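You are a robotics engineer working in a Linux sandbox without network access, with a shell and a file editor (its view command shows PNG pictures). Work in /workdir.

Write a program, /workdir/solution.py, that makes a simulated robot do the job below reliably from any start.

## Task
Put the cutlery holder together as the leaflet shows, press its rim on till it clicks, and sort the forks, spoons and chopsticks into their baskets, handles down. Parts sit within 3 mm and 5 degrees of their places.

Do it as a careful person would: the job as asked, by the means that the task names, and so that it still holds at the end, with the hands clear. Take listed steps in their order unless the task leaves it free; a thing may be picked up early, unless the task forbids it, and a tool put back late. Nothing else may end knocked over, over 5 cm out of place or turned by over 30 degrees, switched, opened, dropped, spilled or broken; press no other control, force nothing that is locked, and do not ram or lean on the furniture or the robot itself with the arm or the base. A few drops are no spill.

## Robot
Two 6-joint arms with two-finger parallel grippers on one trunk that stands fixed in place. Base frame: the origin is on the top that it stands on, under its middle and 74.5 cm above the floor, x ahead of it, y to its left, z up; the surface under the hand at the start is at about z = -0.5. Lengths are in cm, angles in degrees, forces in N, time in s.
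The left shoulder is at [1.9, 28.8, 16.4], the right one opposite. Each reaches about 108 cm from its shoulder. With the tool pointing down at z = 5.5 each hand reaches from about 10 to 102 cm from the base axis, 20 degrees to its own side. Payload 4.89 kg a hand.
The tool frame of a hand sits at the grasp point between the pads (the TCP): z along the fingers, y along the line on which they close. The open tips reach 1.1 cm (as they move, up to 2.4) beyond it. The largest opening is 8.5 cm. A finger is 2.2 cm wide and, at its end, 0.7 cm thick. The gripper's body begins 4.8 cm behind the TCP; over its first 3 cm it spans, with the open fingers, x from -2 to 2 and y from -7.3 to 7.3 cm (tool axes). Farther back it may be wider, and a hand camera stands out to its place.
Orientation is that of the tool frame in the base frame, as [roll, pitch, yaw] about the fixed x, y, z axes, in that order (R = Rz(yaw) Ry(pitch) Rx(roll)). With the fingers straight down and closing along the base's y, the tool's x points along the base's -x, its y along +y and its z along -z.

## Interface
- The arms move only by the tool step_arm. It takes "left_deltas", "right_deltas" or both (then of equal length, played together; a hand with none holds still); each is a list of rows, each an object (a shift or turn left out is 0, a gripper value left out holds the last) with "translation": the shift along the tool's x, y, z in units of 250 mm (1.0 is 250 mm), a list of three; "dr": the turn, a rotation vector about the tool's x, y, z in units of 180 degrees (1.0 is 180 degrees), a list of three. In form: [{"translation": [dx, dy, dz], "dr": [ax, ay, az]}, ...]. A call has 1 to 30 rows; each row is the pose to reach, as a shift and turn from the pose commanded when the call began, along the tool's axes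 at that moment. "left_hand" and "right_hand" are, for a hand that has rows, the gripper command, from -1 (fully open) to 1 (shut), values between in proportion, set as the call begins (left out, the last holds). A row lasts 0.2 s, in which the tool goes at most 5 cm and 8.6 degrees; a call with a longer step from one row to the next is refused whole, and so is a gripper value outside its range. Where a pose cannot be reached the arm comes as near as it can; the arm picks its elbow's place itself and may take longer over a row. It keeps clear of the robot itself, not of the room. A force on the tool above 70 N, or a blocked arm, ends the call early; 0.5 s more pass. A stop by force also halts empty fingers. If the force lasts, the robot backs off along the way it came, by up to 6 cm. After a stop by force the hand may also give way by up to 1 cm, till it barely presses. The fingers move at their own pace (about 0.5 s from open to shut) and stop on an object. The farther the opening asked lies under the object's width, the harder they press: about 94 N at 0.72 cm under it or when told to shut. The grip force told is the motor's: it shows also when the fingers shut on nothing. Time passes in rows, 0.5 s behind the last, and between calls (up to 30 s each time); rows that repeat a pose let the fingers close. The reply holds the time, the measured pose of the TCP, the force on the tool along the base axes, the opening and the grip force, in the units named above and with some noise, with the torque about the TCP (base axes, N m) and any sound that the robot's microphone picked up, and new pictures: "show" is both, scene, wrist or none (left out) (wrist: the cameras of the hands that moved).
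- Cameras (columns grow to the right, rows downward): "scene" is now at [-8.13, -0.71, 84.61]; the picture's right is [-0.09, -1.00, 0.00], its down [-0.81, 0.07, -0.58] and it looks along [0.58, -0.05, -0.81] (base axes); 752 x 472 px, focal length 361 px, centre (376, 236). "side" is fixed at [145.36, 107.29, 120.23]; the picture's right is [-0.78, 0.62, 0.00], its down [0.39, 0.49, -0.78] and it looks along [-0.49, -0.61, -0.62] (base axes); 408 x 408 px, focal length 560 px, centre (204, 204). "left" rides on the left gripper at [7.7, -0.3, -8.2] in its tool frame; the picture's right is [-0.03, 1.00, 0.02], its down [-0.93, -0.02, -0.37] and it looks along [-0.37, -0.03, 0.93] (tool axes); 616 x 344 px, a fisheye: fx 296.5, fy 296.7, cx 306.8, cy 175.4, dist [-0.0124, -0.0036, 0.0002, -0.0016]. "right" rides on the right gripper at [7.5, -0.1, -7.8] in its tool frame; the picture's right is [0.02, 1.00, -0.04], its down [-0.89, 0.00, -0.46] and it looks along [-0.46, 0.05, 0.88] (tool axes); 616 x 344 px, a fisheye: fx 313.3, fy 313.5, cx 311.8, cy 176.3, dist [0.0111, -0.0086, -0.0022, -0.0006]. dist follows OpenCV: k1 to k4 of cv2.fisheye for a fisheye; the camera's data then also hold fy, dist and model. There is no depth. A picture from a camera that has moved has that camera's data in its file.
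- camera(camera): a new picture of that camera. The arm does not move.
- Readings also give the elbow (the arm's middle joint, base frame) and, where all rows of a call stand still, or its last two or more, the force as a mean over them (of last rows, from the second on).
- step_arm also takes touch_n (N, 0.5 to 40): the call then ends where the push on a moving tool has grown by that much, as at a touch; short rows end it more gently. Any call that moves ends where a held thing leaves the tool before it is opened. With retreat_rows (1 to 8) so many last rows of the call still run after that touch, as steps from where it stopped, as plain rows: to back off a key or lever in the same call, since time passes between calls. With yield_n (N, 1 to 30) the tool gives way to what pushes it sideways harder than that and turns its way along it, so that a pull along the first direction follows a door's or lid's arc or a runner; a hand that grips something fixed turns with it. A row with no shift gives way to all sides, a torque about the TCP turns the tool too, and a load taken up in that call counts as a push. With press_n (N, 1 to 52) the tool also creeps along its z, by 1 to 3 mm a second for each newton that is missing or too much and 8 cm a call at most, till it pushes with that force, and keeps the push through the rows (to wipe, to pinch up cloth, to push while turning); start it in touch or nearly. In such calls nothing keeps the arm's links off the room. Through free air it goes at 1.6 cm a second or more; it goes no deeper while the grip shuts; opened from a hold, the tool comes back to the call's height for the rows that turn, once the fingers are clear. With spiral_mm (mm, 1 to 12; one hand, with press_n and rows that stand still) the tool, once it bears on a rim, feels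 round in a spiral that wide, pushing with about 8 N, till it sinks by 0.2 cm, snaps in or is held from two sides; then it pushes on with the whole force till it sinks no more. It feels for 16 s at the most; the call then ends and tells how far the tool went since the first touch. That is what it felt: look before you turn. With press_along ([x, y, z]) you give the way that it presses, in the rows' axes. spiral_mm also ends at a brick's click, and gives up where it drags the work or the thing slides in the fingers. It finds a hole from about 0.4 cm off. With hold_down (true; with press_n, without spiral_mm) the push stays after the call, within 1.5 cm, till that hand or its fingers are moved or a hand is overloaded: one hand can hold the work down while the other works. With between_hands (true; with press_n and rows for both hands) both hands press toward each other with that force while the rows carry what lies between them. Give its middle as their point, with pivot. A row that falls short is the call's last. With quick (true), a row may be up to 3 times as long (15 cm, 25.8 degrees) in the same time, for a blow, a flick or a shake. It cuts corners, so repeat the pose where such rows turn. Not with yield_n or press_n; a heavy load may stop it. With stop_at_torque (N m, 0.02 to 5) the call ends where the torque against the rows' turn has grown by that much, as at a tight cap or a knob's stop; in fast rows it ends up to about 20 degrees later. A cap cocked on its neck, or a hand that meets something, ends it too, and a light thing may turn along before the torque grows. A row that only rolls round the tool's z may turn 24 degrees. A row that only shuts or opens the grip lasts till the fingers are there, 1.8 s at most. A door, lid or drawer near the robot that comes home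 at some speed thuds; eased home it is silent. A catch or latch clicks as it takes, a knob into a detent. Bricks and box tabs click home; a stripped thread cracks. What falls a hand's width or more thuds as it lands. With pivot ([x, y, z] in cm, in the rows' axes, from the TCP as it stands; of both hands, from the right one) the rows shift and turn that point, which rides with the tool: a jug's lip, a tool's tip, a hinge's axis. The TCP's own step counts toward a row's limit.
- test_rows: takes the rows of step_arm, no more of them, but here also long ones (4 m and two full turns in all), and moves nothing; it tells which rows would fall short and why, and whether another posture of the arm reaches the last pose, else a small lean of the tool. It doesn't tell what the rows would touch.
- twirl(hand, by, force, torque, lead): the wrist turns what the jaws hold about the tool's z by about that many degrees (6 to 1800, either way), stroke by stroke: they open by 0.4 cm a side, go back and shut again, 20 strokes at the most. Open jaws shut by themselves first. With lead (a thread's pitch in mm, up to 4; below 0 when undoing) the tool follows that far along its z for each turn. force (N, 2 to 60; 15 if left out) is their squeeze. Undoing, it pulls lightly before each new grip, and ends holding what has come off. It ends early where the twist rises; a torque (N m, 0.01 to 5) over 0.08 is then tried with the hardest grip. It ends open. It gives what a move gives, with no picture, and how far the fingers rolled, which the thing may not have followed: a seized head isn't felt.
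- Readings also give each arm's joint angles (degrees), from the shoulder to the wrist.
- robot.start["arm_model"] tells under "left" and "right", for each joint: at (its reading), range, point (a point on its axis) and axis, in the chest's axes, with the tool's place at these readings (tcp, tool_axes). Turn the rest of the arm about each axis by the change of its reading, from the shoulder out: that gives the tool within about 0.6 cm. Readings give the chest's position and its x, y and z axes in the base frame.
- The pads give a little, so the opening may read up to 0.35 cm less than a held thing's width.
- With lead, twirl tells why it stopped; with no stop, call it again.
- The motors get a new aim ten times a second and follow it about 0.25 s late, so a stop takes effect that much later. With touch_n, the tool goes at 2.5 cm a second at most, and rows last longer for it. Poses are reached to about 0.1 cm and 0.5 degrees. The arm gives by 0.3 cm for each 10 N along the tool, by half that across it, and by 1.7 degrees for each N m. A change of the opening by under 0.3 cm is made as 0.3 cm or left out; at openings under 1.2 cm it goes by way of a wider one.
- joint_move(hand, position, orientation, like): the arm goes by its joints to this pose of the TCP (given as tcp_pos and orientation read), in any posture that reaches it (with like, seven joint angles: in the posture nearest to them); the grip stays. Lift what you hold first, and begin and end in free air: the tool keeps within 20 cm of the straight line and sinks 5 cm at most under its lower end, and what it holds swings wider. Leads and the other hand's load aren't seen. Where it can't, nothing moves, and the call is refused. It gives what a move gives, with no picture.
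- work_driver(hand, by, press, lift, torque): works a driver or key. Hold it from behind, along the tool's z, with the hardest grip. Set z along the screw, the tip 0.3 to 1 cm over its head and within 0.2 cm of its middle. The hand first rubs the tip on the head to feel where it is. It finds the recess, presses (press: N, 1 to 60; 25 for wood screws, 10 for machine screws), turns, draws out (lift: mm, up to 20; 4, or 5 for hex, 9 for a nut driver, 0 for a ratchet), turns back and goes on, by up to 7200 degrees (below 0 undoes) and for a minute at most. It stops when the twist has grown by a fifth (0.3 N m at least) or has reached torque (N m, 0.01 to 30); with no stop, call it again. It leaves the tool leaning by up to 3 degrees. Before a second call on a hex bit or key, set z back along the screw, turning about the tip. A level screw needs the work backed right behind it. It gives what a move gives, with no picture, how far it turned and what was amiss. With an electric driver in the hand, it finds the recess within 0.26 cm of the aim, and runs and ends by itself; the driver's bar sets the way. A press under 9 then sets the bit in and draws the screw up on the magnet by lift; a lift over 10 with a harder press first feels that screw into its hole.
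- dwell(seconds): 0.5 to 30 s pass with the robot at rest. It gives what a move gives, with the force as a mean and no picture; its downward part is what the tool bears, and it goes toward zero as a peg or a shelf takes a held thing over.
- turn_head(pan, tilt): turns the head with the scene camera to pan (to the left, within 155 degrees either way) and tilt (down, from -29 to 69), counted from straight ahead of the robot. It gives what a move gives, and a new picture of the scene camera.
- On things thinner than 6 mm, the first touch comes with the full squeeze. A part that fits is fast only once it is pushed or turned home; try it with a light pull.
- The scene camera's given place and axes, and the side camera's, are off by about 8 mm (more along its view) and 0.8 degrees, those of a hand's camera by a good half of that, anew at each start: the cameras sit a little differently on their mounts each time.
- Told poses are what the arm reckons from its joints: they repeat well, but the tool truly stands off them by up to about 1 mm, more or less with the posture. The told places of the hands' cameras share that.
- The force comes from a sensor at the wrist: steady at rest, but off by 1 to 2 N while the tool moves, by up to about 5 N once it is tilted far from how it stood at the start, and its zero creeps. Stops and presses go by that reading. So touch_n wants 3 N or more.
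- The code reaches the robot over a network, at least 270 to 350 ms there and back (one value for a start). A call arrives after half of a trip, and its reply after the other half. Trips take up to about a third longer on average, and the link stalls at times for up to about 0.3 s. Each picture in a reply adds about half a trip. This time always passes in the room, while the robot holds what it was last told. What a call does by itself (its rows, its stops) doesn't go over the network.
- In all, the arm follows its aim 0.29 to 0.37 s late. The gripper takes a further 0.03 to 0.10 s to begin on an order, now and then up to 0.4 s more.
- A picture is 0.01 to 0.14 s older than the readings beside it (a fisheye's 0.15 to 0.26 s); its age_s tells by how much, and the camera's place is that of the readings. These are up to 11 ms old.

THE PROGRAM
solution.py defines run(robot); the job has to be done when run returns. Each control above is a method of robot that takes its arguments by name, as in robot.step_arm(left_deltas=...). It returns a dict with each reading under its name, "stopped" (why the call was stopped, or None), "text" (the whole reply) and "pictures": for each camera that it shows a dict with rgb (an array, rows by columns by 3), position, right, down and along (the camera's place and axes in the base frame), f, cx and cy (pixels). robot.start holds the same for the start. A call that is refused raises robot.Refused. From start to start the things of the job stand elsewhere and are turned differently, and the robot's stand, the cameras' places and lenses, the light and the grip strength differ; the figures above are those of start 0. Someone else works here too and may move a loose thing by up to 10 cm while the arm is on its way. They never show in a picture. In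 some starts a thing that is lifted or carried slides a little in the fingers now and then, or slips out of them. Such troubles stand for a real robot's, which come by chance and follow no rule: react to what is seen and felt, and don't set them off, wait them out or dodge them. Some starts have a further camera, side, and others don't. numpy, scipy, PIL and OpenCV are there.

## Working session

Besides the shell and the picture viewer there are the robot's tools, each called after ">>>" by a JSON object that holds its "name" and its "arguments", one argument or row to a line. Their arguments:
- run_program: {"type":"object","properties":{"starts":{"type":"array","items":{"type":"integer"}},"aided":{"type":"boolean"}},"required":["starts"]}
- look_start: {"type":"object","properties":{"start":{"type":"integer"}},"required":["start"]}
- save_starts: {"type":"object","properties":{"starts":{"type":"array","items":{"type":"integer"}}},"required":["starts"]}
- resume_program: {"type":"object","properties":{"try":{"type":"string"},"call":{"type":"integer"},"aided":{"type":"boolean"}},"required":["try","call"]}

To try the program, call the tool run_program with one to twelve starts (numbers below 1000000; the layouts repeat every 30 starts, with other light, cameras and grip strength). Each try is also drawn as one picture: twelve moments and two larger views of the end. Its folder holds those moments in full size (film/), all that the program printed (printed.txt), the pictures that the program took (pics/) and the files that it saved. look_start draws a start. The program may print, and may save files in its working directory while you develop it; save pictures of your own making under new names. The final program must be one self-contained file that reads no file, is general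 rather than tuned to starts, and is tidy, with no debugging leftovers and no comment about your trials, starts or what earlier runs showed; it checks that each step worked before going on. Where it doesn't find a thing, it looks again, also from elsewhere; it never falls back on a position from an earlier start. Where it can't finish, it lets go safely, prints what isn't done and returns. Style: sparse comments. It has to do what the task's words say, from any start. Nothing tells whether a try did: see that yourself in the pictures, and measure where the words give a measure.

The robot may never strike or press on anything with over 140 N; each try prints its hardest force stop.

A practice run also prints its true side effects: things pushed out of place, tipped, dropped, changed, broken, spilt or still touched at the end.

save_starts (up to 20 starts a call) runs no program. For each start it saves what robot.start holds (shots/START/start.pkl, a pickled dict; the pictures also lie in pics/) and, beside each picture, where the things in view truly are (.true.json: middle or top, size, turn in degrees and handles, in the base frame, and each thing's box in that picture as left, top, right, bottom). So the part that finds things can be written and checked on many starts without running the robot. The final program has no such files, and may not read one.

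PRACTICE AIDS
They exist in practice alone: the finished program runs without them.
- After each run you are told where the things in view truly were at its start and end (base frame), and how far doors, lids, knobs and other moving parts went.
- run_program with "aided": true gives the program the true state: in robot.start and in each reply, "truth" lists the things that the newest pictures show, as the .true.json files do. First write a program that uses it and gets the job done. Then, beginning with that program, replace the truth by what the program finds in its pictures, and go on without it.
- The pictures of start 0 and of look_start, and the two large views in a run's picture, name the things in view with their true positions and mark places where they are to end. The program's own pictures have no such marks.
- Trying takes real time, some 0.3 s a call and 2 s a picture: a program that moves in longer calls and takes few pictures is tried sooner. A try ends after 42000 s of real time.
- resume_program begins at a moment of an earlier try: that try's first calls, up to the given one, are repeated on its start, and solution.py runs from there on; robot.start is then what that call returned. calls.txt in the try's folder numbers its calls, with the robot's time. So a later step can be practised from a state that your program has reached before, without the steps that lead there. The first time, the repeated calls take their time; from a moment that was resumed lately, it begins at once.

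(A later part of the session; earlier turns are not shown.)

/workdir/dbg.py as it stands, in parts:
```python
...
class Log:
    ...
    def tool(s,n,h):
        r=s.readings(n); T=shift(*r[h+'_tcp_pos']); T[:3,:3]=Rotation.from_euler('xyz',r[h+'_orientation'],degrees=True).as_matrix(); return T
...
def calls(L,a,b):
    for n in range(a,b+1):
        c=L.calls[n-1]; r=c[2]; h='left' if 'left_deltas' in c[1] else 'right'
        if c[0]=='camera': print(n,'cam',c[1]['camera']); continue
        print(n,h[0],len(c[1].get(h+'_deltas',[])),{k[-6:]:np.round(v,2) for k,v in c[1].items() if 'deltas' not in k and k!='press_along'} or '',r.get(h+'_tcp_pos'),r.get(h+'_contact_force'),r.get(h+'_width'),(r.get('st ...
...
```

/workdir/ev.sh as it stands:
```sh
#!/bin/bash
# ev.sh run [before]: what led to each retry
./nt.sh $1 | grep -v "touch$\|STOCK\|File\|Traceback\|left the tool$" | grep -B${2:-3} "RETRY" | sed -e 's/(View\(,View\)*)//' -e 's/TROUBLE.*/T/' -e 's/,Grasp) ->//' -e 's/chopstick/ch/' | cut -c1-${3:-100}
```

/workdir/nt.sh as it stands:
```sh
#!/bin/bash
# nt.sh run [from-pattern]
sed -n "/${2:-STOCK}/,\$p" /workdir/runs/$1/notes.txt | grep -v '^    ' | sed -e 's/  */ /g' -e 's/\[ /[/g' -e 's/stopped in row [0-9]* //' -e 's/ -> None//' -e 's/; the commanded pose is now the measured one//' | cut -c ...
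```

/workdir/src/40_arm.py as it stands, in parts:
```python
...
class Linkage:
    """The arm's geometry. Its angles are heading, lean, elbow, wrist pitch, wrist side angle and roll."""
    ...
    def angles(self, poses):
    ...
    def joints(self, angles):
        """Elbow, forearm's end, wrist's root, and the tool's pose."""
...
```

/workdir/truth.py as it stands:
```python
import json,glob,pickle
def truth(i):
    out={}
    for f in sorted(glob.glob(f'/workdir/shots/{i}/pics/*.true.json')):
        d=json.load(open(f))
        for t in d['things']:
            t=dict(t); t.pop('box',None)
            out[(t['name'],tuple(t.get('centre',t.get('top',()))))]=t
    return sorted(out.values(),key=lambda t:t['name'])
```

>>> {"name": "run_program", "arguments": {
  "starts": [120,121,122,123,124,125,127,128,129,130,131,132]
}}

```text
start 120: the program ran to its end; ended at 1423 s after 581 calls; force stops 0; side effects: none; picture: runs/020_start120/film.png
truly, at the start (base frame, cm): steel sleeve middle [66.1, -1.9, 4.5], turned -92.0 degrees; green chopstick basket middle [36.3, 36.1, 5.5], turned 89.0 degrees; red chopstick middle [52.1, -33.2, 1.4], turned -88.0 degrees; red chopstick middle [48.1, -32.8, 1.4], turned -77.0 degrees; red chopstick middle [46.2, 30.0, 1.4], turned 88.0 degrees; red chopstick middle [42.7, 29.2, 1.4], turned -90.0 degrees; blue spoon basket middle [41.0, -26.0, 5.5], turned 106.0 degrees; cream spoon middle [62.8, -34.8, 0.9], turned -11.0 degrees; cream spoon middle [66.6, -22.2, 0.9], turned 20.0 degrees; cream spoon middle [57.9, 19.3, 0.9], turned -175.0 degrees; cream spoon middle [60.0, 29.7, 0.9], turned 4.0 degrees; red fork basket middle [37.5, -44.9, 5.3], turned 112.0 degrees; cream fork middle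 [65.9, -41.5, 0.9], turned -1.0 degrees; cream fork middle [62.6, -29.8, 0.9], turned 0.0 degrees; cream fork middle [60.5, 23.1, 0.9], turned 175.0 degrees; cream fork middle [56.6, 39.4, 0.9], turned 136.0 degrees
truly, at the end (base frame, cm): steel sleeve middle [50.1, -1.4, 5.1], turned -85.0 degrees; green chopstick basket middle [50.7, -9.2, 6.1], turned -85.0 degrees; red chopstick middle [49.1, -7.4, 11.9], turned -180.0 degrees; red chopstick middle [49.4, -11.1, 11.9], turned -180.0 degrees; red chopstick middle [52.3, -10.9, 11.9], turned -180.0 degrees; red chopstick middle [51.9, -7.3, 11.9], turned -180.0 degrees; blue spoon basket middle [50.1, -1.5, 6.1], turned -85.0 degrees; cream spoon middle [50.8, -3.2, 9.2], turned -177.0 degrees; cream spoon middle [50.5, 0.5, 9.2], turned -176.0 degrees; cream spoon middle [48.9, -3.9, 9.3], turned -93.0 degrees; cream spoon middle [47.6, 0.5, 9.2], turned 168.0 degrees; red fork basket middle [49.4, 6.3, 6.1], turned -85.0 degrees; cream fork middle [49.9, 8.3, 9.6], turned -177.0 degrees; cream fork middle [50.2, 4.5, 9.6], turned -175.0 degrees; cream fork middle [48.1, 4.7, 9.7], turned 160.0 degrees; cream fork middle [48.1, 7.9, 9.6], turned 1.0 degrees
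retry: it did not end in its place
The holder is assembled and the cutlery is sorted.
real 1606 s, cpu 56 s

start 121: the program ran to its end; ended at 1939 s after 744 calls; force stops 0; side effects: none; picture: runs/020_start121/film.png
truly, at the start (base frame, cm): steel sleeve middle [59.6, -2.8, 4.6], turned -87.0 degrees; green chopstick basket middle [32.3, -36.6, 5.6], turned -70.0 degrees; red chopstick middle [45.5, -34.5, 1.4], turned -91.0 degrees; red chopstick middle [41.4, -35.1, 1.4], turned -86.0 degrees; red chopstick middle [42.3, 27.8, 1.4], turned 92.0 degrees; red chopstick middle [38.9, 27.7, 1.4], turned 91.0 degrees; blue spoon basket middle [53.4, 41.7, 5.6], turned 123.0 degrees; cream spoon middle [58.9, -37.4, 0.9], turned 11.0 degrees; cream spoon middle [57.5, -24.9, 0.9], turned 169.0 degrees; cream spoon middle [53.2, 15.1, 0.9], turned 13.0 degrees; cream spoon middle [55.8, 27.8, 0.9], turned 168.0 degrees; red fork basket middle [34.5, -46.7, 5.6], turned -163.0 degrees; cream fork middle [57.1, -44.9, 1.0], turned -22.0 degrees; cream fork middle [56.9, -30.7, 1.0], turned -6.0 degrees; cream fork middle [52.8, 22.7, 1.0], turned 177.0 degrees; cream fork middle [51.6, 33.4, 1.0], turned 19.0 degrees
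truly, at the end (base frame, cm): steel sleeve middle [44.6, -3.3, 5.2], turned -87.0 degrees; green chopstick basket middle [44.9, -11.0, 6.2], turned 93.0 degrees; red chopstick middle [46.4, -12.7, 12.0], turned 13.0 degrees; red chopstick middle [46.3, -9.0, 12.0], turned -164.0 degrees; red chopstick middle [43.5, -12.9, 12.0], turned -164.0 degrees; red chopstick middle [43.3, -9.3, 12.0], turned -164.0 degrees; blue spoon basket middle [44.6, -3.3, 6.2], turned 93.0 degrees; cream spoon middle [45.1, -1.5, 9.2], turned 179.0 degrees; cream spoon middle [45.3, -5.0, 9.2], turned -177.0 degrees; cream spoon middle [43.1, -1.5, 9.3], turned -38.0 degrees; cream spoon middle [43.2, -5.7, 9.3], turned -98.0 degrees; red fork basket middle [44.1, 4.4, 6.2], turned 93.0 degrees; cream fork middle [44.6, 6.1, 9.6], turned -168.0 degrees; cream fork middle [44.8, 2.5, 9.6], turned -178.0 degrees; cream fork middle [41.9, 2.0, 9.6], turned -155.0 degrees; cream fork middle [41.7, 6.6, 9.6], turned 160.0 degrees
retry: the chopstick slipped out of the fingers
retry: the spoon slipped out of the fingers
retry: the fork slipped out of the fingers
retry: the fork slipped out of the fingers
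The holder is assembled and the cutlery is sorted.
real 2157 s, cpu 111 s

start 122: the program ran to its end; ended at 1595 s after 658 calls; force stops 0; side effects: none; picture: runs/020_start122/film.png
truly, at the start (base frame, cm): steel sleeve middle [61.4, -1.8, 4.6], turned -77.0 degrees; green chopstick basket middle [39.6, -41.0, 5.6], turned -174.0 degrees; red chopstick middle [48.9, -34.2, 1.5], turned -96.0 degrees; red chopstick middle [45.4, -35.1, 1.5], turned 93.0 degrees; red chopstick middle [42.0, 28.6, 1.5], turned 98.0 degrees; red chopstick middle [38.2, 27.6, 1.5], turned 96.0 degrees; blue spoon basket middle [38.4, -30.1, 5.6], turned 97.0 degrees; cream spoon middle [62.0, -36.0, 1.0], turned -163.0 degrees; cream spoon middle [60.9, -26.9, 1.0], turned 3.0 degrees; cream spoon middle [54.8, 16.2, 1.0], turned 163.0 degrees; cream spoon middle [53.0, 28.8, 1.0], turned 8.0 degrees; red fork basket middle [30.4, 28.7, 5.6], turned 121.0 degrees; cream fork middle [59.2, -42.5, 1.0], turned 16.0 degrees; cream fork middle [60.3, -32.5, 1.0], turned 12.0 degrees; cream fork middle [55.0, 21.6, 1.0], turned 164.0 degrees; cream fork middle [50.3, 44.0, 0.7], turned -93.0 degrees
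truly, at the end (base frame, cm): steel sleeve middle [46.2, -3.0, 5.2], turned -83.0 degrees; green chopstick basket middle [47.2, -10.7, 6.2], turned 96.0 degrees; red chopstick middle [48.3, -8.9, 12.0], turned -154.0 degrees; red chopstick middle [45.9, -12.7, 12.0], turned -154.0 degrees; red chopstick middle [45.5, -9.2, 12.0], turned -154.0 degrees; red chopstick middle [48.8, -12.4, 12.0], turned -154.0 degrees; blue spoon basket middle [46.2, -2.9, 6.2], turned -83.0 degrees; cream spoon middle [46.6, -1.1, 9.3], turned -177.0 degrees; cream spoon middle [47.0, -4.5, 9.3], turned -173.0 degrees; cream spoon middle [44.2, -5.4, 9.3], turned -153.0 degrees; cream spoon middle [43.7, -1.3, 9.3], turned -173.0 degrees; red fork basket middle [45.3, 4.7, 6.2], turned 97.0 degrees; cream fork middle [45.7, 6.4, 9.6], turned -172.0 degrees; cream fork middle [46.1, 3.0, 9.6], turned -173.0 degrees; cream fork middle [43.3, 2.1, 9.6], turned -151.0 degrees; cream fork middle [42.8, 6.2, 9.6], turned -173.0 degrees
retry: the fingers missed the spoon
The holder is assembled and the cutlery is sorted.
real 1876 s, cpu 72 s

start 123: the program ran to its end; ended at 1724 s after 695 calls; force stops 0; side effects: none; picture: runs/020_start123/film.png
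truly, at the start (base frame, cm): steel sleeve middle [60.2, 18.5, 4.9], turned -85.0 degrees; green chopstick basket middle [46.8, 57.3, 5.9], turned 105.0 degrees; red chopstick middle [49.4, -15.5, 1.7], turned 92.0 degrees; red chopstick middle [46.0, -16.7, 1.7], turned -82.0 degrees; red chopstick middle [42.7, 46.5, 1.7], turned 105.0 degrees; red chopstick middle [38.4, 45.6, 1.7], turned 103.0 degrees; blue spoon basket middle [39.4, -13.7, 5.9], turned 126.0 degrees; cream spoon middle [60.5, -18.0, 1.2], turned -5.0 degrees; cream spoon middle [61.5, -7.8, 1.2], turned 168.0 degrees; cream spoon middle [54.1, 33.4, 1.2], turned 1.0 degrees; cream spoon middle [52.1, 47.3, 1.2], turned -6.0 degrees; red fork basket middle [37.7, -35.4, 5.1], turned -64.0 degrees; cream fork middle [64.8, -23.1, 1.2], turned -13.0 degrees; cream fork middle [62.5, -12.7, 1.2], turned -3.0 degrees; cream fork middle [55.1, 42.4, 1.2], turned 5.0 degrees; cream fork middle [55.7, 58.6, 1.0], turned 81.0 degrees
truly, at the end (base frame, cm): steel sleeve middle [46.7, 15.5, 5.5], turned -83.0 degrees; green chopstick basket middle [47.6, 7.8, 6.5], turned -83.0 degrees; red chopstick middle [49.3, 6.2, 12.3], turned -161.0 degrees; red chopstick middle [48.8, 9.8, 12.3], turned -161.0 degrees; red chopstick middle [45.8, 9.5, 12.3], turned -161.0 degrees; red chopstick middle [46.3, 5.8, 12.3], turned -161.0 degrees; blue spoon basket middle [46.7, 15.5, 6.5], turned 97.0 degrees; cream spoon middle [47.3, 16.9, 9.6], turned -146.0 degrees; cream spoon middle [47.5, 13.8, 9.5], turned -170.0 degrees; cream spoon middle [44.2, 17.0, 9.5], turned -168.0 degrees; cream spoon middle [44.8, 13.0, 9.6], turned -143.0 degrees; red fork basket middle [45.8, 23.2, 6.5], turned 97.0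 degrees; cream fork middle [64.8, -23.1, 1.2], turned -13.0 degrees; cream fork middle [62.5, -12.7, 1.2], turned -3.0 degrees; cream fork middle [55.1, 42.8, 1.2], turned 6.0 degrees; cream fork middle [55.7, 58.6, 1.0], turned 81.0 degrees
retry: no chopstick was found
retry: the holder is not where it was
retry: the holder is not where it was
retry: the holder is not where it was
retry: the holder is not where it was
retry: the holder is not where it was
Stopped: the holder is not where it was. Not done: sorting fork 1, sorting fork 2, sorting fork 3, sorting fork 4.
real 1942 s, cpu 102 s

start 124: the program ran to its end; ended at 1820 s after 704 calls; force stops 0; side effects: none; picture: runs/020_start124/film.png
truly, at the start (base frame, cm): steel sleeve middle [57.9, -6.5, 4.2], turned 78.0 degrees; green chopstick basket middle [37.3, 24.6, 5.2], turned -101.0 degrees; red chopstick middle [41.3, -36.4, 1.0], turned 81.0 degrees; red chopstick middle [38.3, -36.1, 1.0], turned -104.0 degrees; red chopstick middle [47.1, 26.1, 1.0], turned 92.0 degrees; red chopstick middle [43.0, 26.9, 1.0], turned 91.0 degrees; blue spoon basket middle [27.7, -45.0, 5.2], turned 147.0 degrees; cream spoon middle [53.5, -39.4, 0.5], turned -7.0 degrees; cream spoon middle [54.5, -28.0, 0.5], turned -6.0 degrees; cream spoon middle [58.8, 10.4, 0.5], turned -21.0 degrees; cream spoon middle [58.0, 23.4, 0.5], turned -8.0 degrees; red fork basket middle [31.6, -30.9, 5.2], turned -2.0 degrees; cream fork middle [54.0, -45.5, 0.6], turned -10.0 degrees; cream fork middle [55.0, -34.4, 0.6], turned -9.0 degrees; cream fork middle [57.2, 18.1, 0.6], turned -6.0 degrees; cream fork middle [62.5, 32.8, 0.6], turned -158.0 degrees
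truly, at the end (base frame, cm): steel sleeve middle [44.8, -5.1, 4.8], turned 85.0 degrees; green chopstick basket middle [44.1, -12.7, 5.8], turned 85.0 degrees; red chopstick middle [45.6, -11.0, 11.6], turned -175.0 degrees; red chopstick middle [45.4, -14.7, 11.6], turned -175.0 degrees; red chopstick middle [42.5, -14.4, 11.6], turned -175.0 degrees; red chopstick middle [42.7, -10.8, 11.6], turned -175.0 degrees; blue spoon basket middle [44.8, -5.0, 5.8], turned 84.0 degrees; cream spoon middle [45.6, -3.2, 8.8], turned 170.0 degrees; cream spoon middle [45.3, -6.7, 8.8], turned 174.0 degrees; cream spoon middle [42.7, -2.9, 8.8], turned 175.0 degrees; cream spoon middle [42.4, -6.5, 8.8], turned 177.0 degrees; red fork basket middle [45.6, 2.5, 5.8], turned 85.0 degrees; cream fork middle [43.5, 4.6, 9.3], turned 175.0 degrees; cream fork middle [43.1, 0.4, 9.2], turned -164.0 degrees; cream fork middle [46.1, 0.8, 9.3], turned 175.0 degrees; cream fork middle [46.3, 4.1, 9.2], turned 176.0 degrees
retry: the blue basket slipped out of the fingers
retry: the chopstick slipped out of the fingers
The holder is assembled and the cutlery is sorted.
real 2055 s, cpu 109 s

start 125: the program ran to its end; ended at 1957 s after 787 calls; force stops 0; side effects: none; picture: runs/020_start125/film.png
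truly, at the start (base frame, cm): steel sleeve middle [63.4, 6.9, 4.3], turned -101.0 degrees; green chopstick basket middle [34.8, 28.2, 5.3], turned -71.0 degrees; red chopstick middle [49.3, -27.8, 1.2], turned -92.0 degrees; red chopstick middle [45.4, -27.5, 1.2], turned 89.0 degrees; red chopstick middle [44.4, 34.9, 1.2], turned 86.0 degrees; red chopstick middle [40.9, 35.1, 1.2], turned -86.0 degrees; blue spoon basket middle [37.9, -20.2, 5.3], turned -100.0 degrees; cream spoon middle [62.0, -31.4, 0.7], turned 8.0 degrees; cream spoon middle [61.6, -18.9, 0.7], turned 10.0 degrees; cream spoon middle [58.0, 22.8, 0.7], turned -2.0 degrees; cream spoon middle [56.1, 33.2, 0.7], turned 0.0 degrees; red fork basket middle [35.6, -45.6, 4.9], turned -36.0 degrees; cream fork middle [60.6, -35.1, 0.7], turned -174.0 degrees; cream fork middle [59.9, -24.1, 0.7], turned 5.0 degrees; cream fork middle [55.3, 27.3, 0.7], turned -3.0 degrees; cream fork middle [53.5, 41.6, 0.7], turned 38.0 degrees
truly, at the end (base frame, cm): steel sleeve middle [47.6, 3.5, 4.9], turned -86.0 degrees; green chopstick basket middle [48.1, -4.2, 5.9], turned -86.0 degrees; red chopstick middle [50.0, -5.9, 11.7], turned 4.0 degrees; red chopstick middle [49.4, -2.3, 11.7], turned -167.0 degrees; red chopstick middle [46.4, -2.4, 11.7], turned -167.0 degrees; red chopstick middle [46.6, -6.0, 11.7], turned -167.0 degrees; blue spoon basket middle [47.6, 3.5, 5.9], turned -87.0 degrees; cream spoon middle [48.1, 5.3, 9.0], turned -170.0 degrees; cream spoon middle [48.3, 1.3, 9.0], turned -156.0 degrees; cream spoon middle [45.2, 5.2, 9.0], turned -177.0 degrees; cream spoon middle [45.4, 1.3, 9.0], turned -166.0 degrees; red fork basket middle [47.0, 11.3, 5.9], turned 94.0 degrees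; cream fork middle [47.5, 13.0, 9.4], turned -176.0 degrees; cream fork middle [47.7, 9.0, 9.3], turned -154.0 degrees; cream fork middle [44.5, 13.0, 9.3], turned -176.0 degrees; cream fork middle [44.8, 8.8, 9.3], turned -154.0 degrees
retry: the holder is not where it was
retry: the holder is not where it was
retry: the holder is not where it was
retry: the holder is not where it was
The holder is assembled and the cutlery is sorted.
real 2176 s, cpu 97 s

start 127: the program ran to its end; ended at 1638 s after 651 calls; force stops 0; side effects: none; picture: runs/020_start127/film.png
truly, at the start (base frame, cm): steel sleeve middle [61.4, 4.4, 4.8], turned -97.0 degrees; green chopstick basket middle [34.4, -15.8, 5.8], turned -105.0 degrees; red chopstick middle [44.3, -22.9, 1.7], turned -94.0 degrees; red chopstick middle [40.5, -22.0, 1.7], turned -86.0 degrees; red chopstick middle [48.5, 40.0, 1.7], turned -80.0 degrees; red chopstick middle [44.4, 40.4, 1.4], turned -75.0 degrees; blue spoon basket middle [38.6, 44.2, 5.8], turned -75.0 degrees; cream spoon middle [55.2, -28.4, 1.2], turned 12.0 degrees; cream spoon middle [54.7, -15.3, 1.2], turned -24.0 degrees; cream spoon middle [61.7, 26.3, 1.2], turned -20.0 degrees; cream spoon middle [59.0, 40.9, 1.2], turned -157.0 degrees; red fork basket middle [48.1, -40.6, 5.0], turned 171.0 degrees; cream fork middle [54.2, -32.7, 1.2], turned 3.0 degrees; cream fork middle [57.4, -21.5, 1.2], turned 169.0 degrees; cream fork middle [59.8, 34.0, 1.2], turned -6.0 degrees; cream fork middle [59.2, 47.4, 1.2], turned -153.0 degrees
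truly, at the end (base frame, cm): steel sleeve middle [47.1, 8.7, 5.4], turned -94.0 degrees; green chopstick basket middle [46.5, 1.0, 6.4], turned -94.0 degrees; red chopstick middle [44.9, -0.6, 12.2], turned -176.0 degrees; red chopstick middle [45.1, 3.0, 12.2], turned -176.0 degrees; red chopstick middle [48.0, 2.3, 12.2], turned -94.0 degrees; red chopstick middle [47.8, -0.8, 12.2], turned -176.0 degrees; blue spoon basket middle [47.0, 8.7, 6.4], turned 87.0 degrees; cream spoon middle [44.9, 11.1, 9.5], turned 155.0 degrees; cream spoon middle [44.6, 6.9, 9.5], turned -176.0 degrees; cream spoon middle [47.5, 6.6, 9.5], turned -169.0 degrees; cream spoon middle [47.8, 10.0, 9.5], turned -163.0 degrees; red fork basket middle [47.5, 16.4, 6.4], turned -94.0 degrees; cream fork middle [48.0, 15.0, 9.9], turned 165.0 degrees; cream fork middle [48.2, 18.0, 9.9], turned -178.0 degrees; cream fork middle [45.3, 18.0, 9.9], turned -169.0 degrees; cream fork middle [45.3, 14.6, 9.9], turned -168.0 degrees
retry: no green basket was found
retry: the right hand met something
retry: the right arm met something
retry: the fork is not where it was
Not tidied up: the right arm met something.
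The holder is assembled and the cutlery is sorted.
real 1889 s, cpu 94 s

start 128: the program ran to its end; ended at 447 s after 166 calls; force stops 0; side effects: none; picture: runs/020_start128/film.png
truly, at the start (base frame, cm): steel sleeve middle [62.2, 3.3, 4.3], turned -101.0 degrees; green chopstick basket middle [31.1, -17.6, 5.3], turned -39.0 degrees; red chopstick middle [42.6, -25.2, 1.2], turned 74.0 degrees; red chopstick middle [39.2, -24.0, 1.2], turned 71.0 degrees; red chopstick middle [49.4, 38.0, 1.2], turned -108.0 degrees; red chopstick middle [46.2, 38.0, 1.2], turned -108.0 degrees; blue spoon basket middle [40.1, 44.1, 5.3], turned -6.0 degrees; cream spoon middle [54.5, -29.6, 0.7], turned -6.0 degrees; cream spoon middle [54.0, -18.7, 0.7], turned -3.0 degrees; cream spoon middle [61.0, 22.2, 0.7], turned -34.0 degrees; cream spoon middle [62.7, 35.7, 0.7], turned 164.0 degrees; red fork basket middle [30.3, -29.9, 5.3], turned 38.0 degrees; cream fork middle [56.5, -35.9, 0.7], turned -27.0 degrees; cream fork middle [55.2, -25.0, 0.7], turned 178.0 degrees; cream fork middle [58.8, 29.9, 0.7], turned -2.0 degrees; cream fork middle [58.7, 44.5, 0.7], turned 35.0 degrees
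truly, at the end (base frame, cm): steel sleeve middle [47.0, 6.4, 4.9], turned -96.0 degrees; green chopstick basket middle [31.1, -17.6, 5.3], turned -39.0 degrees; red chopstick middle [42.6, -25.2, 1.2], turned 74.0 degrees; red chopstick middle [39.2, -24.0, 1.2], turned 71.0 degrees; red chopstick middle [49.4, 38.0, 1.2], turned -108.0 degrees; red chopstick middle [46.2, 38.0, 1.2], turned -108.0 degrees; blue spoon basket middle [40.1, 44.1, 5.3], turned -6.0 degrees; cream spoon middle [54.5, -29.6, 0.7], turned -6.0 degrees; cream spoon middle [54.0, -18.7, 0.7], turned -3.0 degrees; cream spoon middle [61.0, 22.2, 0.7], turned -34.0 degrees; cream spoon middle [62.7, 35.7, 0.7], turned 164.0 degrees; red fork basket middle [30.3, -29.9, 5.3], turned 38.0 degrees; cream fork middle [56.5, -35.9, 0.7], turned -27.0 degrees; cream fork middle [55.2, -25.0, 0.7], turned 178.0 degrees; cream fork middle [58.8, 29.9, 0.7], turned -2.0 degrees; cream fork middle [58.7, 44.5, 0.7], turned 35.0 degrees
retry: the green basket is not where it was
retry: the green basket is not where it was
retry: the green basket is not where it was
retry: the green basket is not where it was
retry: the green basket is not where it was
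Stopped: the green basket is not where it was. Not done: fitting the green basket, fitting the blue basket, fitting the red basket, fitting the rim, pressing the rim on, sorting chopstick 1, sorting chopstick 2, sorting chopstick 3, sorting chopstick 4, sorting spoon 1, sorting spoon 2, sorting spoon 3, sorting spoon 4, sorting fork 1, sorting fork 2, sorting fork 3, sorting fork 4.
real 535 s, cpu 99 s

start 129: the program ran to its end; ended at 1657 s after 657 calls; force stops 0; side effects: none; picture: runs/020_start129/film.png
truly, at the start (base frame, cm): steel sleeve middle [57.8, -4.4, 4.2], turned -82.0 degrees; green chopstick basket middle [31.8, -32.6, 5.2], turned -76.0 degrees; red chopstick middle [40.5, -37.8, 1.1], turned 89.0 degrees; red chopstick middle [36.6, -37.9, 1.1], turned -103.0 degrees; red chopstick middle [42.3, 24.9, 1.1], turned 96.0 degrees; red chopstick middle [38.2, 25.2, 1.1], turned -88.0 degrees; blue spoon basket middle [32.2, 27.9, 5.2], turned 111.0 degrees; cream spoon middle [50.3, -42.4, 0.6], turned -173.0 degrees; cream spoon middle [52.9, -29.7, 0.6], turned 10.0 degrees; cream spoon middle [53.2, 11.5, 0.6], turned -176.0 degrees; cream spoon middle [52.4, 24.5, 0.6], turned 4.0 degrees; red fork basket middle [24.8, -48.7, 5.0], turned 105.0 degrees; cream fork middle [50.2, -47.8, 0.6], turned -163.0 degrees; cream fork middle [52.1, -35.8, 0.6], turned -12.0 degrees; cream fork middle [53.5, 16.8, 0.6], turned -3.0 degrees; cream fork middle [51.7, 29.3, 0.6], turned -178.0 degrees
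truly, at the end (base frame, cm): steel sleeve middle [42.1, -6.7, 4.8], turned -91.0 degrees; green chopstick basket middle [41.9, -14.5, 5.8], turned -91.0 degrees; red chopstick middle [40.3, -16.4, 11.6], turned 179.0 degrees; red chopstick middle [43.3, -16.4, 11.6], turned -162.0 degrees; red chopstick middle [43.4, -12.8, 11.6], turned -1.0 degrees; red chopstick middle [40.6, -12.8, 11.6], turned -2.0 degrees; blue spoon basket middle [42.2, -6.8, 5.8], turned 89.0 degrees; cream spoon middle [40.9, -9.1, 8.9], turned -77.0 degrees; cream spoon middle [39.9, -4.9, 8.9], turned 179.0 degrees; cream spoon middle [42.8, -8.7, 9.0], turned 179.0 degrees; cream spoon middle [42.8, -4.6, 8.9], turned 157.0 degrees; red fork basket middle [42.2, 0.9, 5.8], turned -91.0 degrees; cream fork middle [42.8, -1.1, 9.3], turned 179.0 degrees; cream fork middle [40.0, 2.8, 9.3], turned 179.0 degrees; cream fork middle [42.9, 2.8, 9.3], turned 176.0 degrees; cream fork middle [39.9, -0.9, 9.3], turned -180.0 degrees
retry: the red basket does not go into its place
The holder is assembled and the cutlery is sorted.
real 1998 s, cpu 84 s

start 130: the program ran to its end; ended at 1612 s after 632 calls; force stops 0; side effects: none; picture: runs/020_start130/film.png
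truly, at the start (base frame, cm): steel sleeve middle [61.0, 0.8, 4.9], turned 94.0 degrees; green chopstick basket middle [47.3, -44.7, 5.4], turned -130.0 degrees; red chopstick middle [44.8, -26.8, 1.7], turned -93.0 degrees; red chopstick middle [42.0, -26.7, 1.7], turned 84.0 degrees; red chopstick middle [44.2, 36.6, 1.7], turned -72.0 degrees; red chopstick middle [40.2, 36.3, 1.7], turned 100.0 degrees; blue spoon basket middle [35.8, -22.6, 5.9], turned 95.0 degrees; cream spoon middle [56.7, -30.5, 1.2], turned 167.0 degrees; cream spoon middle [56.9, -17.6, 1.2], turned -15.0 degrees; cream spoon middle [57.6, 23.2, 1.2], turned -163.0 degrees; cream spoon middle [56.6, 35.4, 1.2], turned 11.0 degrees; red fork basket middle [35.6, 30.9, 5.9], turned -98.0 degrees; cream fork middle [55.5, -35.2, 1.2], turned -4.0 degrees; cream fork middle [58.6, -23.1, 1.2], turned -4.0 degrees; cream fork middle [57.6, 28.5, 1.2], turned 7.0 degrees; cream fork middle [56.0, 39.5, 1.2], turned -173.0 degrees
truly, at the end (base frame, cm): steel sleeve middle [45.6, 4.3, 5.5], turned 89.0 degrees; green chopstick basket middle [45.5, -3.4, 6.5], turned -91.0 degrees; red chopstick middle [43.7, -1.5, 12.3], turned 179.0 degrees; red chopstick middle [47.0, -5.1, 12.3], turned -174.0 degrees; red chopstick middle [43.9, -5.1, 12.3], turned -174.0 degrees; red chopstick middle [46.9, -1.6, 12.3], turned -174.0 degrees; blue spoon basket middle [45.5, 4.2, 6.5], turned 89.0 degrees; cream spoon middle [43.2, 2.2, 9.5], turned -168.0 degrees; cream spoon middle [43.3, 6.0, 9.5], turned -176.0 degrees; cream spoon middle [46.1, 2.3, 9.5], turned 179.0 degrees; cream spoon middle [46.2, 6.1, 9.5], turned -179.0 degrees; red fork basket middle [45.8, 12.0, 6.5], turned 89.0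 degrees; cream fork middle [43.4, 9.7, 9.9], turned -159.0 degrees; cream fork middle [46.4, 13.9, 9.9], turned -180.0 degrees; cream fork middle [46.4, 10.0, 9.9], turned -168.0 degrees; cream fork middle [43.5, 14.4, 9.9], turned 152.0 degrees
The holder is assembled and the cutlery is sorted.
real 1814 s, cpu 66 s

start 131: the program ran to its end; ended at 1482 s after 584 calls; force stops 0; side effects: none; picture: runs/020_start131/film.png
truly, at the start (base frame, cm): steel sleeve middle [63.2, 7.5, 4.5], turned -86.0 degrees; green chopstick basket middle [33.6, -32.6, 5.5], turned -4.0 degrees; red chopstick middle [46.6, -25.3, 1.4], turned -95.0 degrees; red chopstick middle [43.1, -25.2, 1.4], turned -100.0 degrees; red chopstick middle [46.2, 37.1, 1.4], turned -87.0 degrees; red chopstick middle [43.3, 37.2, 1.4], turned 94.0 degrees; blue spoon basket middle [35.8, -17.7, 5.5], turned -92.0 degrees; cream spoon middle [59.4, -30.3, 0.9], turned 7.0 degrees; cream spoon middle [57.0, -17.0, 0.9], turned 5.0 degrees; cream spoon middle [60.6, 23.9, 0.9], turned -14.0 degrees; cream spoon middle [59.3, 37.1, 0.9], turned -1.0 degrees; red fork basket middle [36.2, 33.1, 5.5], turned 179.0 degrees; cream fork middle [58.0, -37.0, 0.9], turned -11.0 degrees; cream fork middle [60.0, -24.0, 0.9], turned 12.0 degrees; cream fork middle [58.4, 31.6, 0.9], turned -6.0 degrees; cream fork middle [61.9, 46.5, 0.9], turned 162.0 degrees
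truly, at the end (base frame, cm): steel sleeve middle [47.1, 5.8, 5.1], turned -90.0 degrees; green chopstick basket middle [47.0, -1.9, 6.1], turned 89.0 degrees; red chopstick middle [45.6, -3.5, 11.9], turned 166.0 degrees; red chopstick middle [45.5, 0.0, 11.9], turned 166.0 degrees; red chopstick middle [48.5, -0.1, 11.9], turned 166.0 degrees; red chopstick middle [48.4, -3.7, 11.9], turned 166.0 degrees; blue spoon basket middle [47.1, 5.8, 6.1], turned -90.0 degrees; cream spoon middle [44.8, 7.7, 9.2], turned -180.0 degrees; cream spoon middle [47.7, 7.7, 9.2], turned 170.0 degrees; cream spoon middle [47.7, 4.1, 9.2], turned -180.0 degrees; cream spoon middle [44.8, 4.0, 9.2], turned -180.0 degrees; red fork basket middle [47.1, 13.5, 6.1], turned 90.0 degrees; cream fork middle [47.6, 12.0, 9.6], turned 171.0 degrees; cream fork middle [47.7, 15.8, 9.6], turned 160.0 degrees; cream fork middle [44.7, 15.3, 9.5], turned 178.0 degrees; cream fork middle [45.8, 11.9, 9.6], turned -160.0 degrees
The holder is assembled and the cutlery is sorted.
real 1698 s, cpu 56 s

start 132: the program ran to its end; ended at 1554 s after 626 calls; force stops 0; side effects: none; picture: runs/020_start132/film.png
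truly, at the start (base frame, cm): steel sleeve middle [65.3, 11.6, 4.1], turned -83.0 degrees; green chopstick basket middle [36.8, 36.1, 5.1], turned -171.0 degrees; red chopstick middle [54.2, -22.2, 0.7], turned -104.0 degrees; red chopstick middle [49.8, -22.1, 0.9], turned 87.0 degrees; red chopstick middle [46.9, 41.0, 0.9], turned 105.0 degrees; red chopstick middle [43.5, 39.9, 0.9], turned 105.0 degrees; blue spoon basket middle [43.4, -20.0, 5.1], turned 32.0 degrees; cream spoon middle [64.8, -24.5, 0.4], turned -148.0 degrees; cream spoon middle [65.4, -12.9, 0.4], turned -154.0 degrees; cream spoon middle [59.7, 27.4, 0.4], turned 9.0 degrees; cream spoon middle [57.8, 40.3, 0.4], turned 176.0 degrees; red fork basket middle [46.6, -41.4, 4.3], turned -15.0 degrees; cream fork middle [64.5, -30.8, 0.5], turned 17.0 degrees; cream fork middle [63.8, -19.6, 0.5], turned -145.0 degrees; cream fork middle [60.8, 35.2, 0.5], turned -160.0 degrees; cream fork middle [57.2, 51.8, 0.5], turned 57.0 degrees
truly, at the end (base frame, cm): steel sleeve middle [51.1, 9.3, 4.7], turned -84.0 degrees; green chopstick basket middle [51.9, 1.6, 5.7], turned 96.0 degrees; red chopstick middle [50.6, -0.4, 11.5], turned -148.0 degrees; red chopstick middle [50.2, 3.4, 11.5], turned -148.0 degrees; red chopstick middle [53.5, 0.1, 11.5], turned -148.0 degrees; red chopstick middle [52.8, 3.5, 11.5], turned -173.0 degrees; blue spoon basket middle [51.1, 9.2, 5.7], turned 97.0 degrees; cream spoon middle [52.6, 11.3, 8.8], turned 7.0 degrees; cream spoon middle [51.9, 7.6, 8.7], turned -173.0 degrees; cream spoon middle [48.6, 11.2, 8.7], turned 167.0 degrees; cream spoon middle [49.0, 7.7, 8.7], turned 165.0 degrees; red fork basket middle [50.2, 16.9, 5.7], turned 96.0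 degrees; cream fork middle [50.6, 18.6, 9.1], turned -164.0 degrees; cream fork middle [51.0, 15.6, 9.1], turned 171.0 degrees; cream fork middle [48.6, 14.5, 9.2], turned -145.0 degrees; cream fork middle [47.7, 18.6, 9.1], turned -174.0 degrees
The holder is assembled and the cutlery is sorted.
real 1726 s, cpu 70 s
```

```bash
cd /workdir && for s in 120 122 123 125; do echo "== $s"; ./ev.sh 020_start$s 4 110 | head -24; done
```

```text
== 120
#233 holder [-0. 0.01 0. ][0. 0. 0.] 0.73
#236 in [0.02 0.01 -0.05] [0.1 -0.6 -0.6] 0.53
#242 holder [0.06 0.05 0. ][0. 0. -0.2] 0.74
#242 filled 0.05
#242 RETRY it did not end in its place
== 122
#341 PLAN spoon left tilt -35 open 2.6 cost 4.9
#343 confirm (spoon[53.09 28.92 0.34][0. -0.3 8.5],) -> 0.88
#346 confirm (spoon[53.07 28.86 0.25][0. -0.2 8.4],) -> 0.78
#349 shut left 0.0
#351 RETRY the fingers missed the spoon
== 123
#288 in [0.06 -0.03 -0.07] [-1.1 0.2 -0.4] 0.5
#294 holder [0.06 -0.15 0. ][0. 0. 0.1] 0.84
#294 filled 0.35
#294 stands ch [46.69 15.59 0.68][0. 0. 7.] [1.45 -9.52]
#294 RETRY no ch was found
--
#486 shut left 0.86
#487 take (left,fork[55.21 42.55 0.6 ][-0. 0.1 5.2]
#494 load fork [0.13 0.1 -0.22][0.5 -0.8 -0. ] 0.60 2 0
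#496 holder [0.15 -0.08 0. ][0. 0. -0.3] 0.47
#496 RETRY the holder is not where it was
--
#528 shut left 0.86
#529 take (left,fork[55.14 42.62 0.65][-0. -0. 5.7]
#536 load fork [0.15 0.04 -0.22][0.5 -0.7 0.1] 0.65 2 0
#538 holder [0.13 0.87 0. ][0. 0. -0.2] 0.58
#538 RETRY the holder is not where it was
--
#569 shut left 0.86
#570 take (left,fork[55.05 42.67 0.6 ][-0. 0.2 5.7]
#577 load fork [0.15 0.04 -0.2 ][0.3 -0.8 0.1] 0.59 2 0
#579 holder [0.15 0.86 0. ][0. 0. -0.2] 0.59
#579 RETRY the holder is not where it was
--
== 125
#488 shut left 0.87
#489 take (left,fork[53.48 41.52 -0.13][-0.1 0.2 37.6]
#496 load fork [0.06 0. 0.05][0.1 -0.8 -0. ] 0.66 2 0
#498 holder [0.01 -0.95 0. ][0. 0. -0.1] 0.46
#498 RETRY the holder is not where it was
--
#529 shut left 0.87
#530 take (left,fork[53.44 41.44 0. ][-0. 0.1 37.5]
#537 load fork [0.02 0.01 -0.1 ][0.1 -0.8 -0.1] 0.60 2 0
#539 holder [0.12 0.05 0. ][0. 0. 1.4] 0.49
#539 RETRY the holder is not where it was
--
#570 shut left 0.87
#571 take (left,fork[53.43 41.39 -0.06][-0.1 0.1 37.6]
#578 load fork [0.13 0.01 -0.06][-0.1 -0.9 -0.1] 0.56 2 0
#580 holder [0.12 0.04 0. ][0. 0. 1.3] 0.50
#580 RETRY the holder is not where it was
--
#727 shut left 0.87
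#728 take (left,fork[58.72 12.15 -0. ][0. 0.1 93.8]
#735 load fork [0.15 0.03 -0.07][0.1 -0.9 -0.1] 0.51 2 0
#737 holder [-1.11 0.75 0. ][0. 0. -0.2] 0.56
#737 RETRY the holder is not where it was
```

```bash
cd /workdir && for s in 127 128 129; do echo "== $s"; ./ev.sh 020_start$s 5 150 | head -26; done; ./nt.sh 020_start127 | tail -8; grep -c "leant" runs/020*/notes.txt | tr '\n' ' '
```

```text
== 127
#66 take (left,sleeve[61.37 4.42 0.61][0. 0. -6.7]
#68 load sleeve [0.01 0.13 0.07][0.2 0. 0. ] 0.87 1 0
#71 seat [-0.01 0.07 0.09][0.3 0.1 0.2] [0.2 0.2 -0.6]
#78 holder [0.01 -0.01 0. ][0. 0. 0.2] 0.84
#78 sits sleeve 0.84
#78 RETRY no green basket was found
--
#434 TEXT the right forearm leant on something, up to 66 N / hardest press of base, trunk or arm so far: 60 N / stops so far: 1 / (right hand): the ar
#435 TEXT hardest press of base, trunk or arm so far: 60 N / stops so far: 1
#436 TEXT the right forearm leant on something, up to 5 N / hardest press of base, trunk or arm so far: 60 N / stops so far: 1
#437 TEXT the right forearm leant on something, up to 73 N / hardest press of base, trunk or arm so far: 72 N / stops so far: 2 / (right hand): the ar
#437 slide_leaflet ([29.7 -0.34 -0.19][0. 0. -1.4]) T
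#437 RETRY the right hand met something
#438 TEXT hardest press of base, trunk or arm so far: 72 N / stops so far: 2
#439 TEXT the right forearm leant on something, up to 34 N / hardest press of base, trunk or arm so far: 72 N / stops so far: 3 / (right hand): the ar
#439 RETRY the right arm met something
--
#555 TEXT hardest press of base, trunk or arm so far: 72 N / stops so far: 3
#556 confirm (fork[59.03 8.09 0.46][-0.4 0.4 86.7],) -> 0.77
#557 TEXT hardest press of base, trunk or arm so far: 72 N / stops so far: 3
#558 TEXT hardest press of base, trunk or arm so far: 72 N / stops so far: 3
#559 confirm (fork[59.03 8.09 0.46][-0.4 0.4 86.7],) T
#559 RETRY the fork is not where it was
== 128
#71 seat [0.06 -0.05 0. ][-0.1 -0.2 -0.2] [0.3 0.1 -2.9]
#78 holder [0.04 -0.07 0. ][0. 0. -0.3] 0.83
#78 sits sleeve 0.83
#78 PLAN green basket right tilt 0 open 3.0 cost 1.1
#81 confirm (green basket[31.16 -17.64 -0.14][-0.5 0.4 50.9],) T
#81 RETRY the green basket is not where it was
#85 holder [-0.01 -0.04 0. ][0. 0. -0.1] 0.84
#85 sits green basket 0.31
#100 holder [0.03 0.03 0. ][0. 0. 0.2] 0.91
#100 PLAN green basket right tilt 0 open 3.0 cost 1.1
#102 confirm (green basket[31.2 -17.61 0. ][-0.2 -0.1 51.3],) T
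#102 RETRY the green basket is not where it was
#106 holder [0.02 0.01 0. ][0. 0. 0.] 0.82
#106 sits green basket 0.29
#121 holder [0.03 0.02 0. ][0. 0. 0.1] 0.86
#121 PLAN green basket right tilt 0 open 3.0 cost 1.1
#123 confirm (green basket[31.12 -17.67 -0.01][-0.2 0.6 51.2],) T
#123 RETRY the green basket is not where it was
#127 holder [0.01 -0. 0. ][0. 0. -0.] 0.82
#127 sits green basket 0.28
#142 holder [0.01 0.02 0. ][0. 0. 0.2] 0.89
#142 PLAN green basket right tilt 0 open 3.0 cost 1.1
#144 confirm (green basket[31.06 -17.6 0.1 ][0.3 0.7 50.9],) T
#144 RETRY the green basket is not where it was
#148 holder [-0. 0.02 0. ][0. 0. 0.] 0.82
#148 sits green basket 0.29
== 129
#171 load red basket [-0.01 -0.14 0.07][-1. -0. -0.] 0.80 1 0
#174 seat [-0.03 0.08 6.23][-0. 0.3 -0.2] [0.7 0.9 1.1]
#175 seat [-0.01 0.07 6.23][0.1 0. -0.2] [0.1 1.5 1.3]
#176 TEXT the right tool went since the first touch: [-0.11, 0.05, -0.08]
#177 seat [-0.11 0.07 6.1 ][-0.6 -0.1 -1.3] [0.7 1.7 0.6]
#178 RETRY the red basket does not go into its place
#647 holder [0.1 -0.04 0. ][0. 0. 0.1] 0.76
#647 filled 0.16
#647 stands fork [47.03 8.8 0.61][0. 0. -3.4] [1.45 9.52]
#648 TEXT hardest press of base, trunk or arm so far: 72 N / stops so far: 3
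#649 TEXT hardest press of base, trunk or arm so far: 72 N / stops so far: 3
#650 TEXT the right forearm leant on something, up to 116 N / hardest press of base, trunk or arm so far: 75 N / stops so far: 4 / (right hand): the arm was blocked (forearm on something outside)
#650 slide_leaflet ([30.66 15.64 -0.19][0. 0. -1.4]) TROUBLE the right arm met something
#651 TEXT hardest press of base, trunk or arm so far: 75 N / stops so far: 4
runs/020_start120/notes.txt:0 runs/020_start121/notes.txt:0 runs/020_start122/notes.txt:0 runs/020_start123/notes.txt:0 runs/020_start124/notes.txt:0 runs/020_start125/notes.txt:0 runs/020_start127/notes.txt:5 runs/020_start128/notes.txt:0 runs/020_start129/notes.txt:2 runs/020_start130/notes.txt:0 runs/020_start131/notes.txt:0 runs/020_start132/notes.txt:0 
```

```bash
cd /workdir && sed -i 's/ | cut -c1-200/ | grep -v "TEXT hardest" | sed -e "s, \/ hardest press.*so far: [0-9]*,," | cut -c1-200/' nt.sh; ./nt.sh 020_start127 | grep -A14 "^#42[0-9].*stands" | cut -c1-150; ./nt.sh 020_start129 | grep leant; cat > t.py <<'E'
from dbg import *
for run,ns in (('020_start127',(431,432,433,434,435,436,437,438,439,440,649,650)),('020_start129',(173,174,175,176,177))):
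    L=Log(run)
    for n in ns:
        c=L.calls[n-1]; r=c[2]
        if c[0]!='step_arm': continue
        h='left' if 'left_deltas' in c[1] else 'right'
        lk=Linkage(np.add(L.start["chest position"], L.start["arm_model"][h]["point"][0]))
        a=lk.angles(L.tool(n,h)[None])
        print(n,h[0],r[h+'_tcp_pos'],a[0].round(),*[x[0].round(1) for x in lk.joints(a)[:3]],'leant' in r['text'])
    print(L.start['head pan, tilt'],L.start['pictures']['scene']['position'])
E
python t.py
```

```text
#426 stands spoon [47.03 8.8 0.61][0. 0. -3.4] [1.45 -1.8 ]
#431 shut right 0.29
#432 lifted [-0.6 0.3 -4.9] [-0.02 0. -0.27]
#434 TEXT the right forearm leant on something, up to 66 N / (right hand): the arm was blocked (forearm on something outside)
#436 TEXT the right forearm leant on something, up to 5 N
#437 TEXT the right forearm leant on something, up to 73 N / (right hand): the arm was blocked (forearm on something outside)
#437 slide_leaflet ([29.7 -0.34 -0.19][0. 0. -1.4]) TROUBLE the right hand met something
#437 RETRY the right hand met something
#439 TEXT the right forearm leant on something, up to 34 N / (right hand): the arm was blocked (forearm on something outside)
#439 RETRY the right arm met something
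#441 holder [0.14 -0.04 0. ][0. 0. -0.1] 0.82
#441 filled -0.08
#456 holder [0.07 -0.05 0. ][0. 0. 0.1] 0.64
#456 STOCK sp(59,41,-0.0) fo(60,34,0.0) fo(54,-33,-0.3) fo(59,47,-0.0) fo(58,-21,-0.2)
#456 PLAN spoon left tilt 45 open 2.6 cost 4.2
#152 TEXT the right upper arm leant on something, up to 4 N
#153 TEXT the right upper arm leant on something, up to 17 N
431 r [15.82, 15.3, 25.58] [ 73.   3. 122.  43. -14. -31.] [  6.7 -39.7  58.8] [16.2 -9.3 35.9] [ 3.4 -5.3 35.9] False
432 r [15.88, 15.31, 25.72] [ 72.   3. 122.  43. -13. -31.] [  6.7 -39.8  58.8] [16.3 -9.3 36.2] [ 3.5 -5.3 36.2] False
433 r [15.41, 7.03, 25.93] [ 69.  -9. 134.  43. -11. -34.] [  3.5 -48.4  58.3] [ 15.2 -18.2  36.3] [  2.7 -13.4  36.3] False
434 r [14.99, 0.32, 25.61] [ 65. -21. 142.  44.  -9. -37.] [ -0.5 -55.8  56.1] [ 13.8 -25.4  35.9] [  1.6 -19.7  35.9] True
435 r [14.98, 0.31, 25.58] [ 65. -21. 142.  44.  -9. -37.] [ -0.4 -55.8  56.1] [ 13.7 -25.4  35.7] [  1.6 -19.8  35.7] False
436 r [15.03, 0.28, 25.52] [ 65. -21. 143.  44.  -9. -37.] [ -0.5 -55.8  56.1] [ 13.7 -25.5  35.6] [  1.6 -19.8  35.6] True
437 r [14.92, 1.56, 25.66] [ 66. -18. 140.  44. -10. -35.] [  0.6 -54.4  56.7] [ 13.9 -23.9  36. ] [  1.6 -18.5  36. ] True
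438 r [14.91, 1.58, 25.68] [ 67. -18. 140.  44. -10. -35.] [  0.7 -54.3  56.7] [ 13.9 -23.8  35.9] [  1.6 -18.5  35.9] False
439 r [15.1, 3.12, 28.38] [ 67. -18. 136.  44. -11. -35.] [  0.9 -54.3  56.8] [ 14.3 -22.2  38.7] [  1.9 -17.   38.7] True
440 r [51.44, 10.71, 26.22] [  40.   22.   79.   10.   -4. -141.] [ 18.5 -31.7  55.7] [48.2 -7.2 48.3] [39.6  3.1 48.3] False
649 l [23.3, 28.66, 67.29] [  0. -16.  45.  -0.  -0.   0.] [-5.8 41.9 57.2] [13.3 42.  91.5] [13.3 28.6 91.5] False
650 r [22.61, 1.11, 37.68] [ 58. -21. 117.  34. -11. -25.] [ -2.  -54.9  56.1] [ 18.5 -21.8  51.6] [  7.1 -14.8  51.6] True
[-0.8, 55.0] [-8.19 -0.1  84.5 ]
173 r [42.35, 1.31, 21.44] [ 23.   2. 119.  16.  31. 119.] [  7.3 -41.4  58.9] [ 38.3 -28.5  38.7] [ 33.2 -16.2  38.7] False
174 r [42.28, 1.34, 18.69] [ 23.   4. 121.  16.  31. 119.] [  8.9 -40.8  58.8] [ 38.3 -28.5  35.9] [ 33.1 -16.2  35.9] False
175 r [42.25, 1.31, 18.69] [ 23.   4. 122.  16.  31. 119.] [  8.8 -40.8  58.8] [ 38.2 -28.6  35.8] [ 33.  -16.2  35.8] False
176 r [42.14, 1.38, 18.58] [ 23.   4. 122.  17.  30. 120.] [  8.8 -40.8  58.8] [ 37.9 -28.3  35.7] [ 32.6 -16.   35.7] False
177 r [42.13, 1.46, 18.56] [ 23.   4. 122.  17.  30. 121.] [  8.8 -40.8  58.8] [ 38.  -28.2  35.7] [ 32.7 -15.9  35.7] False
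[-11.5, 58.1] [-8.72 -1.48 84.09]
```

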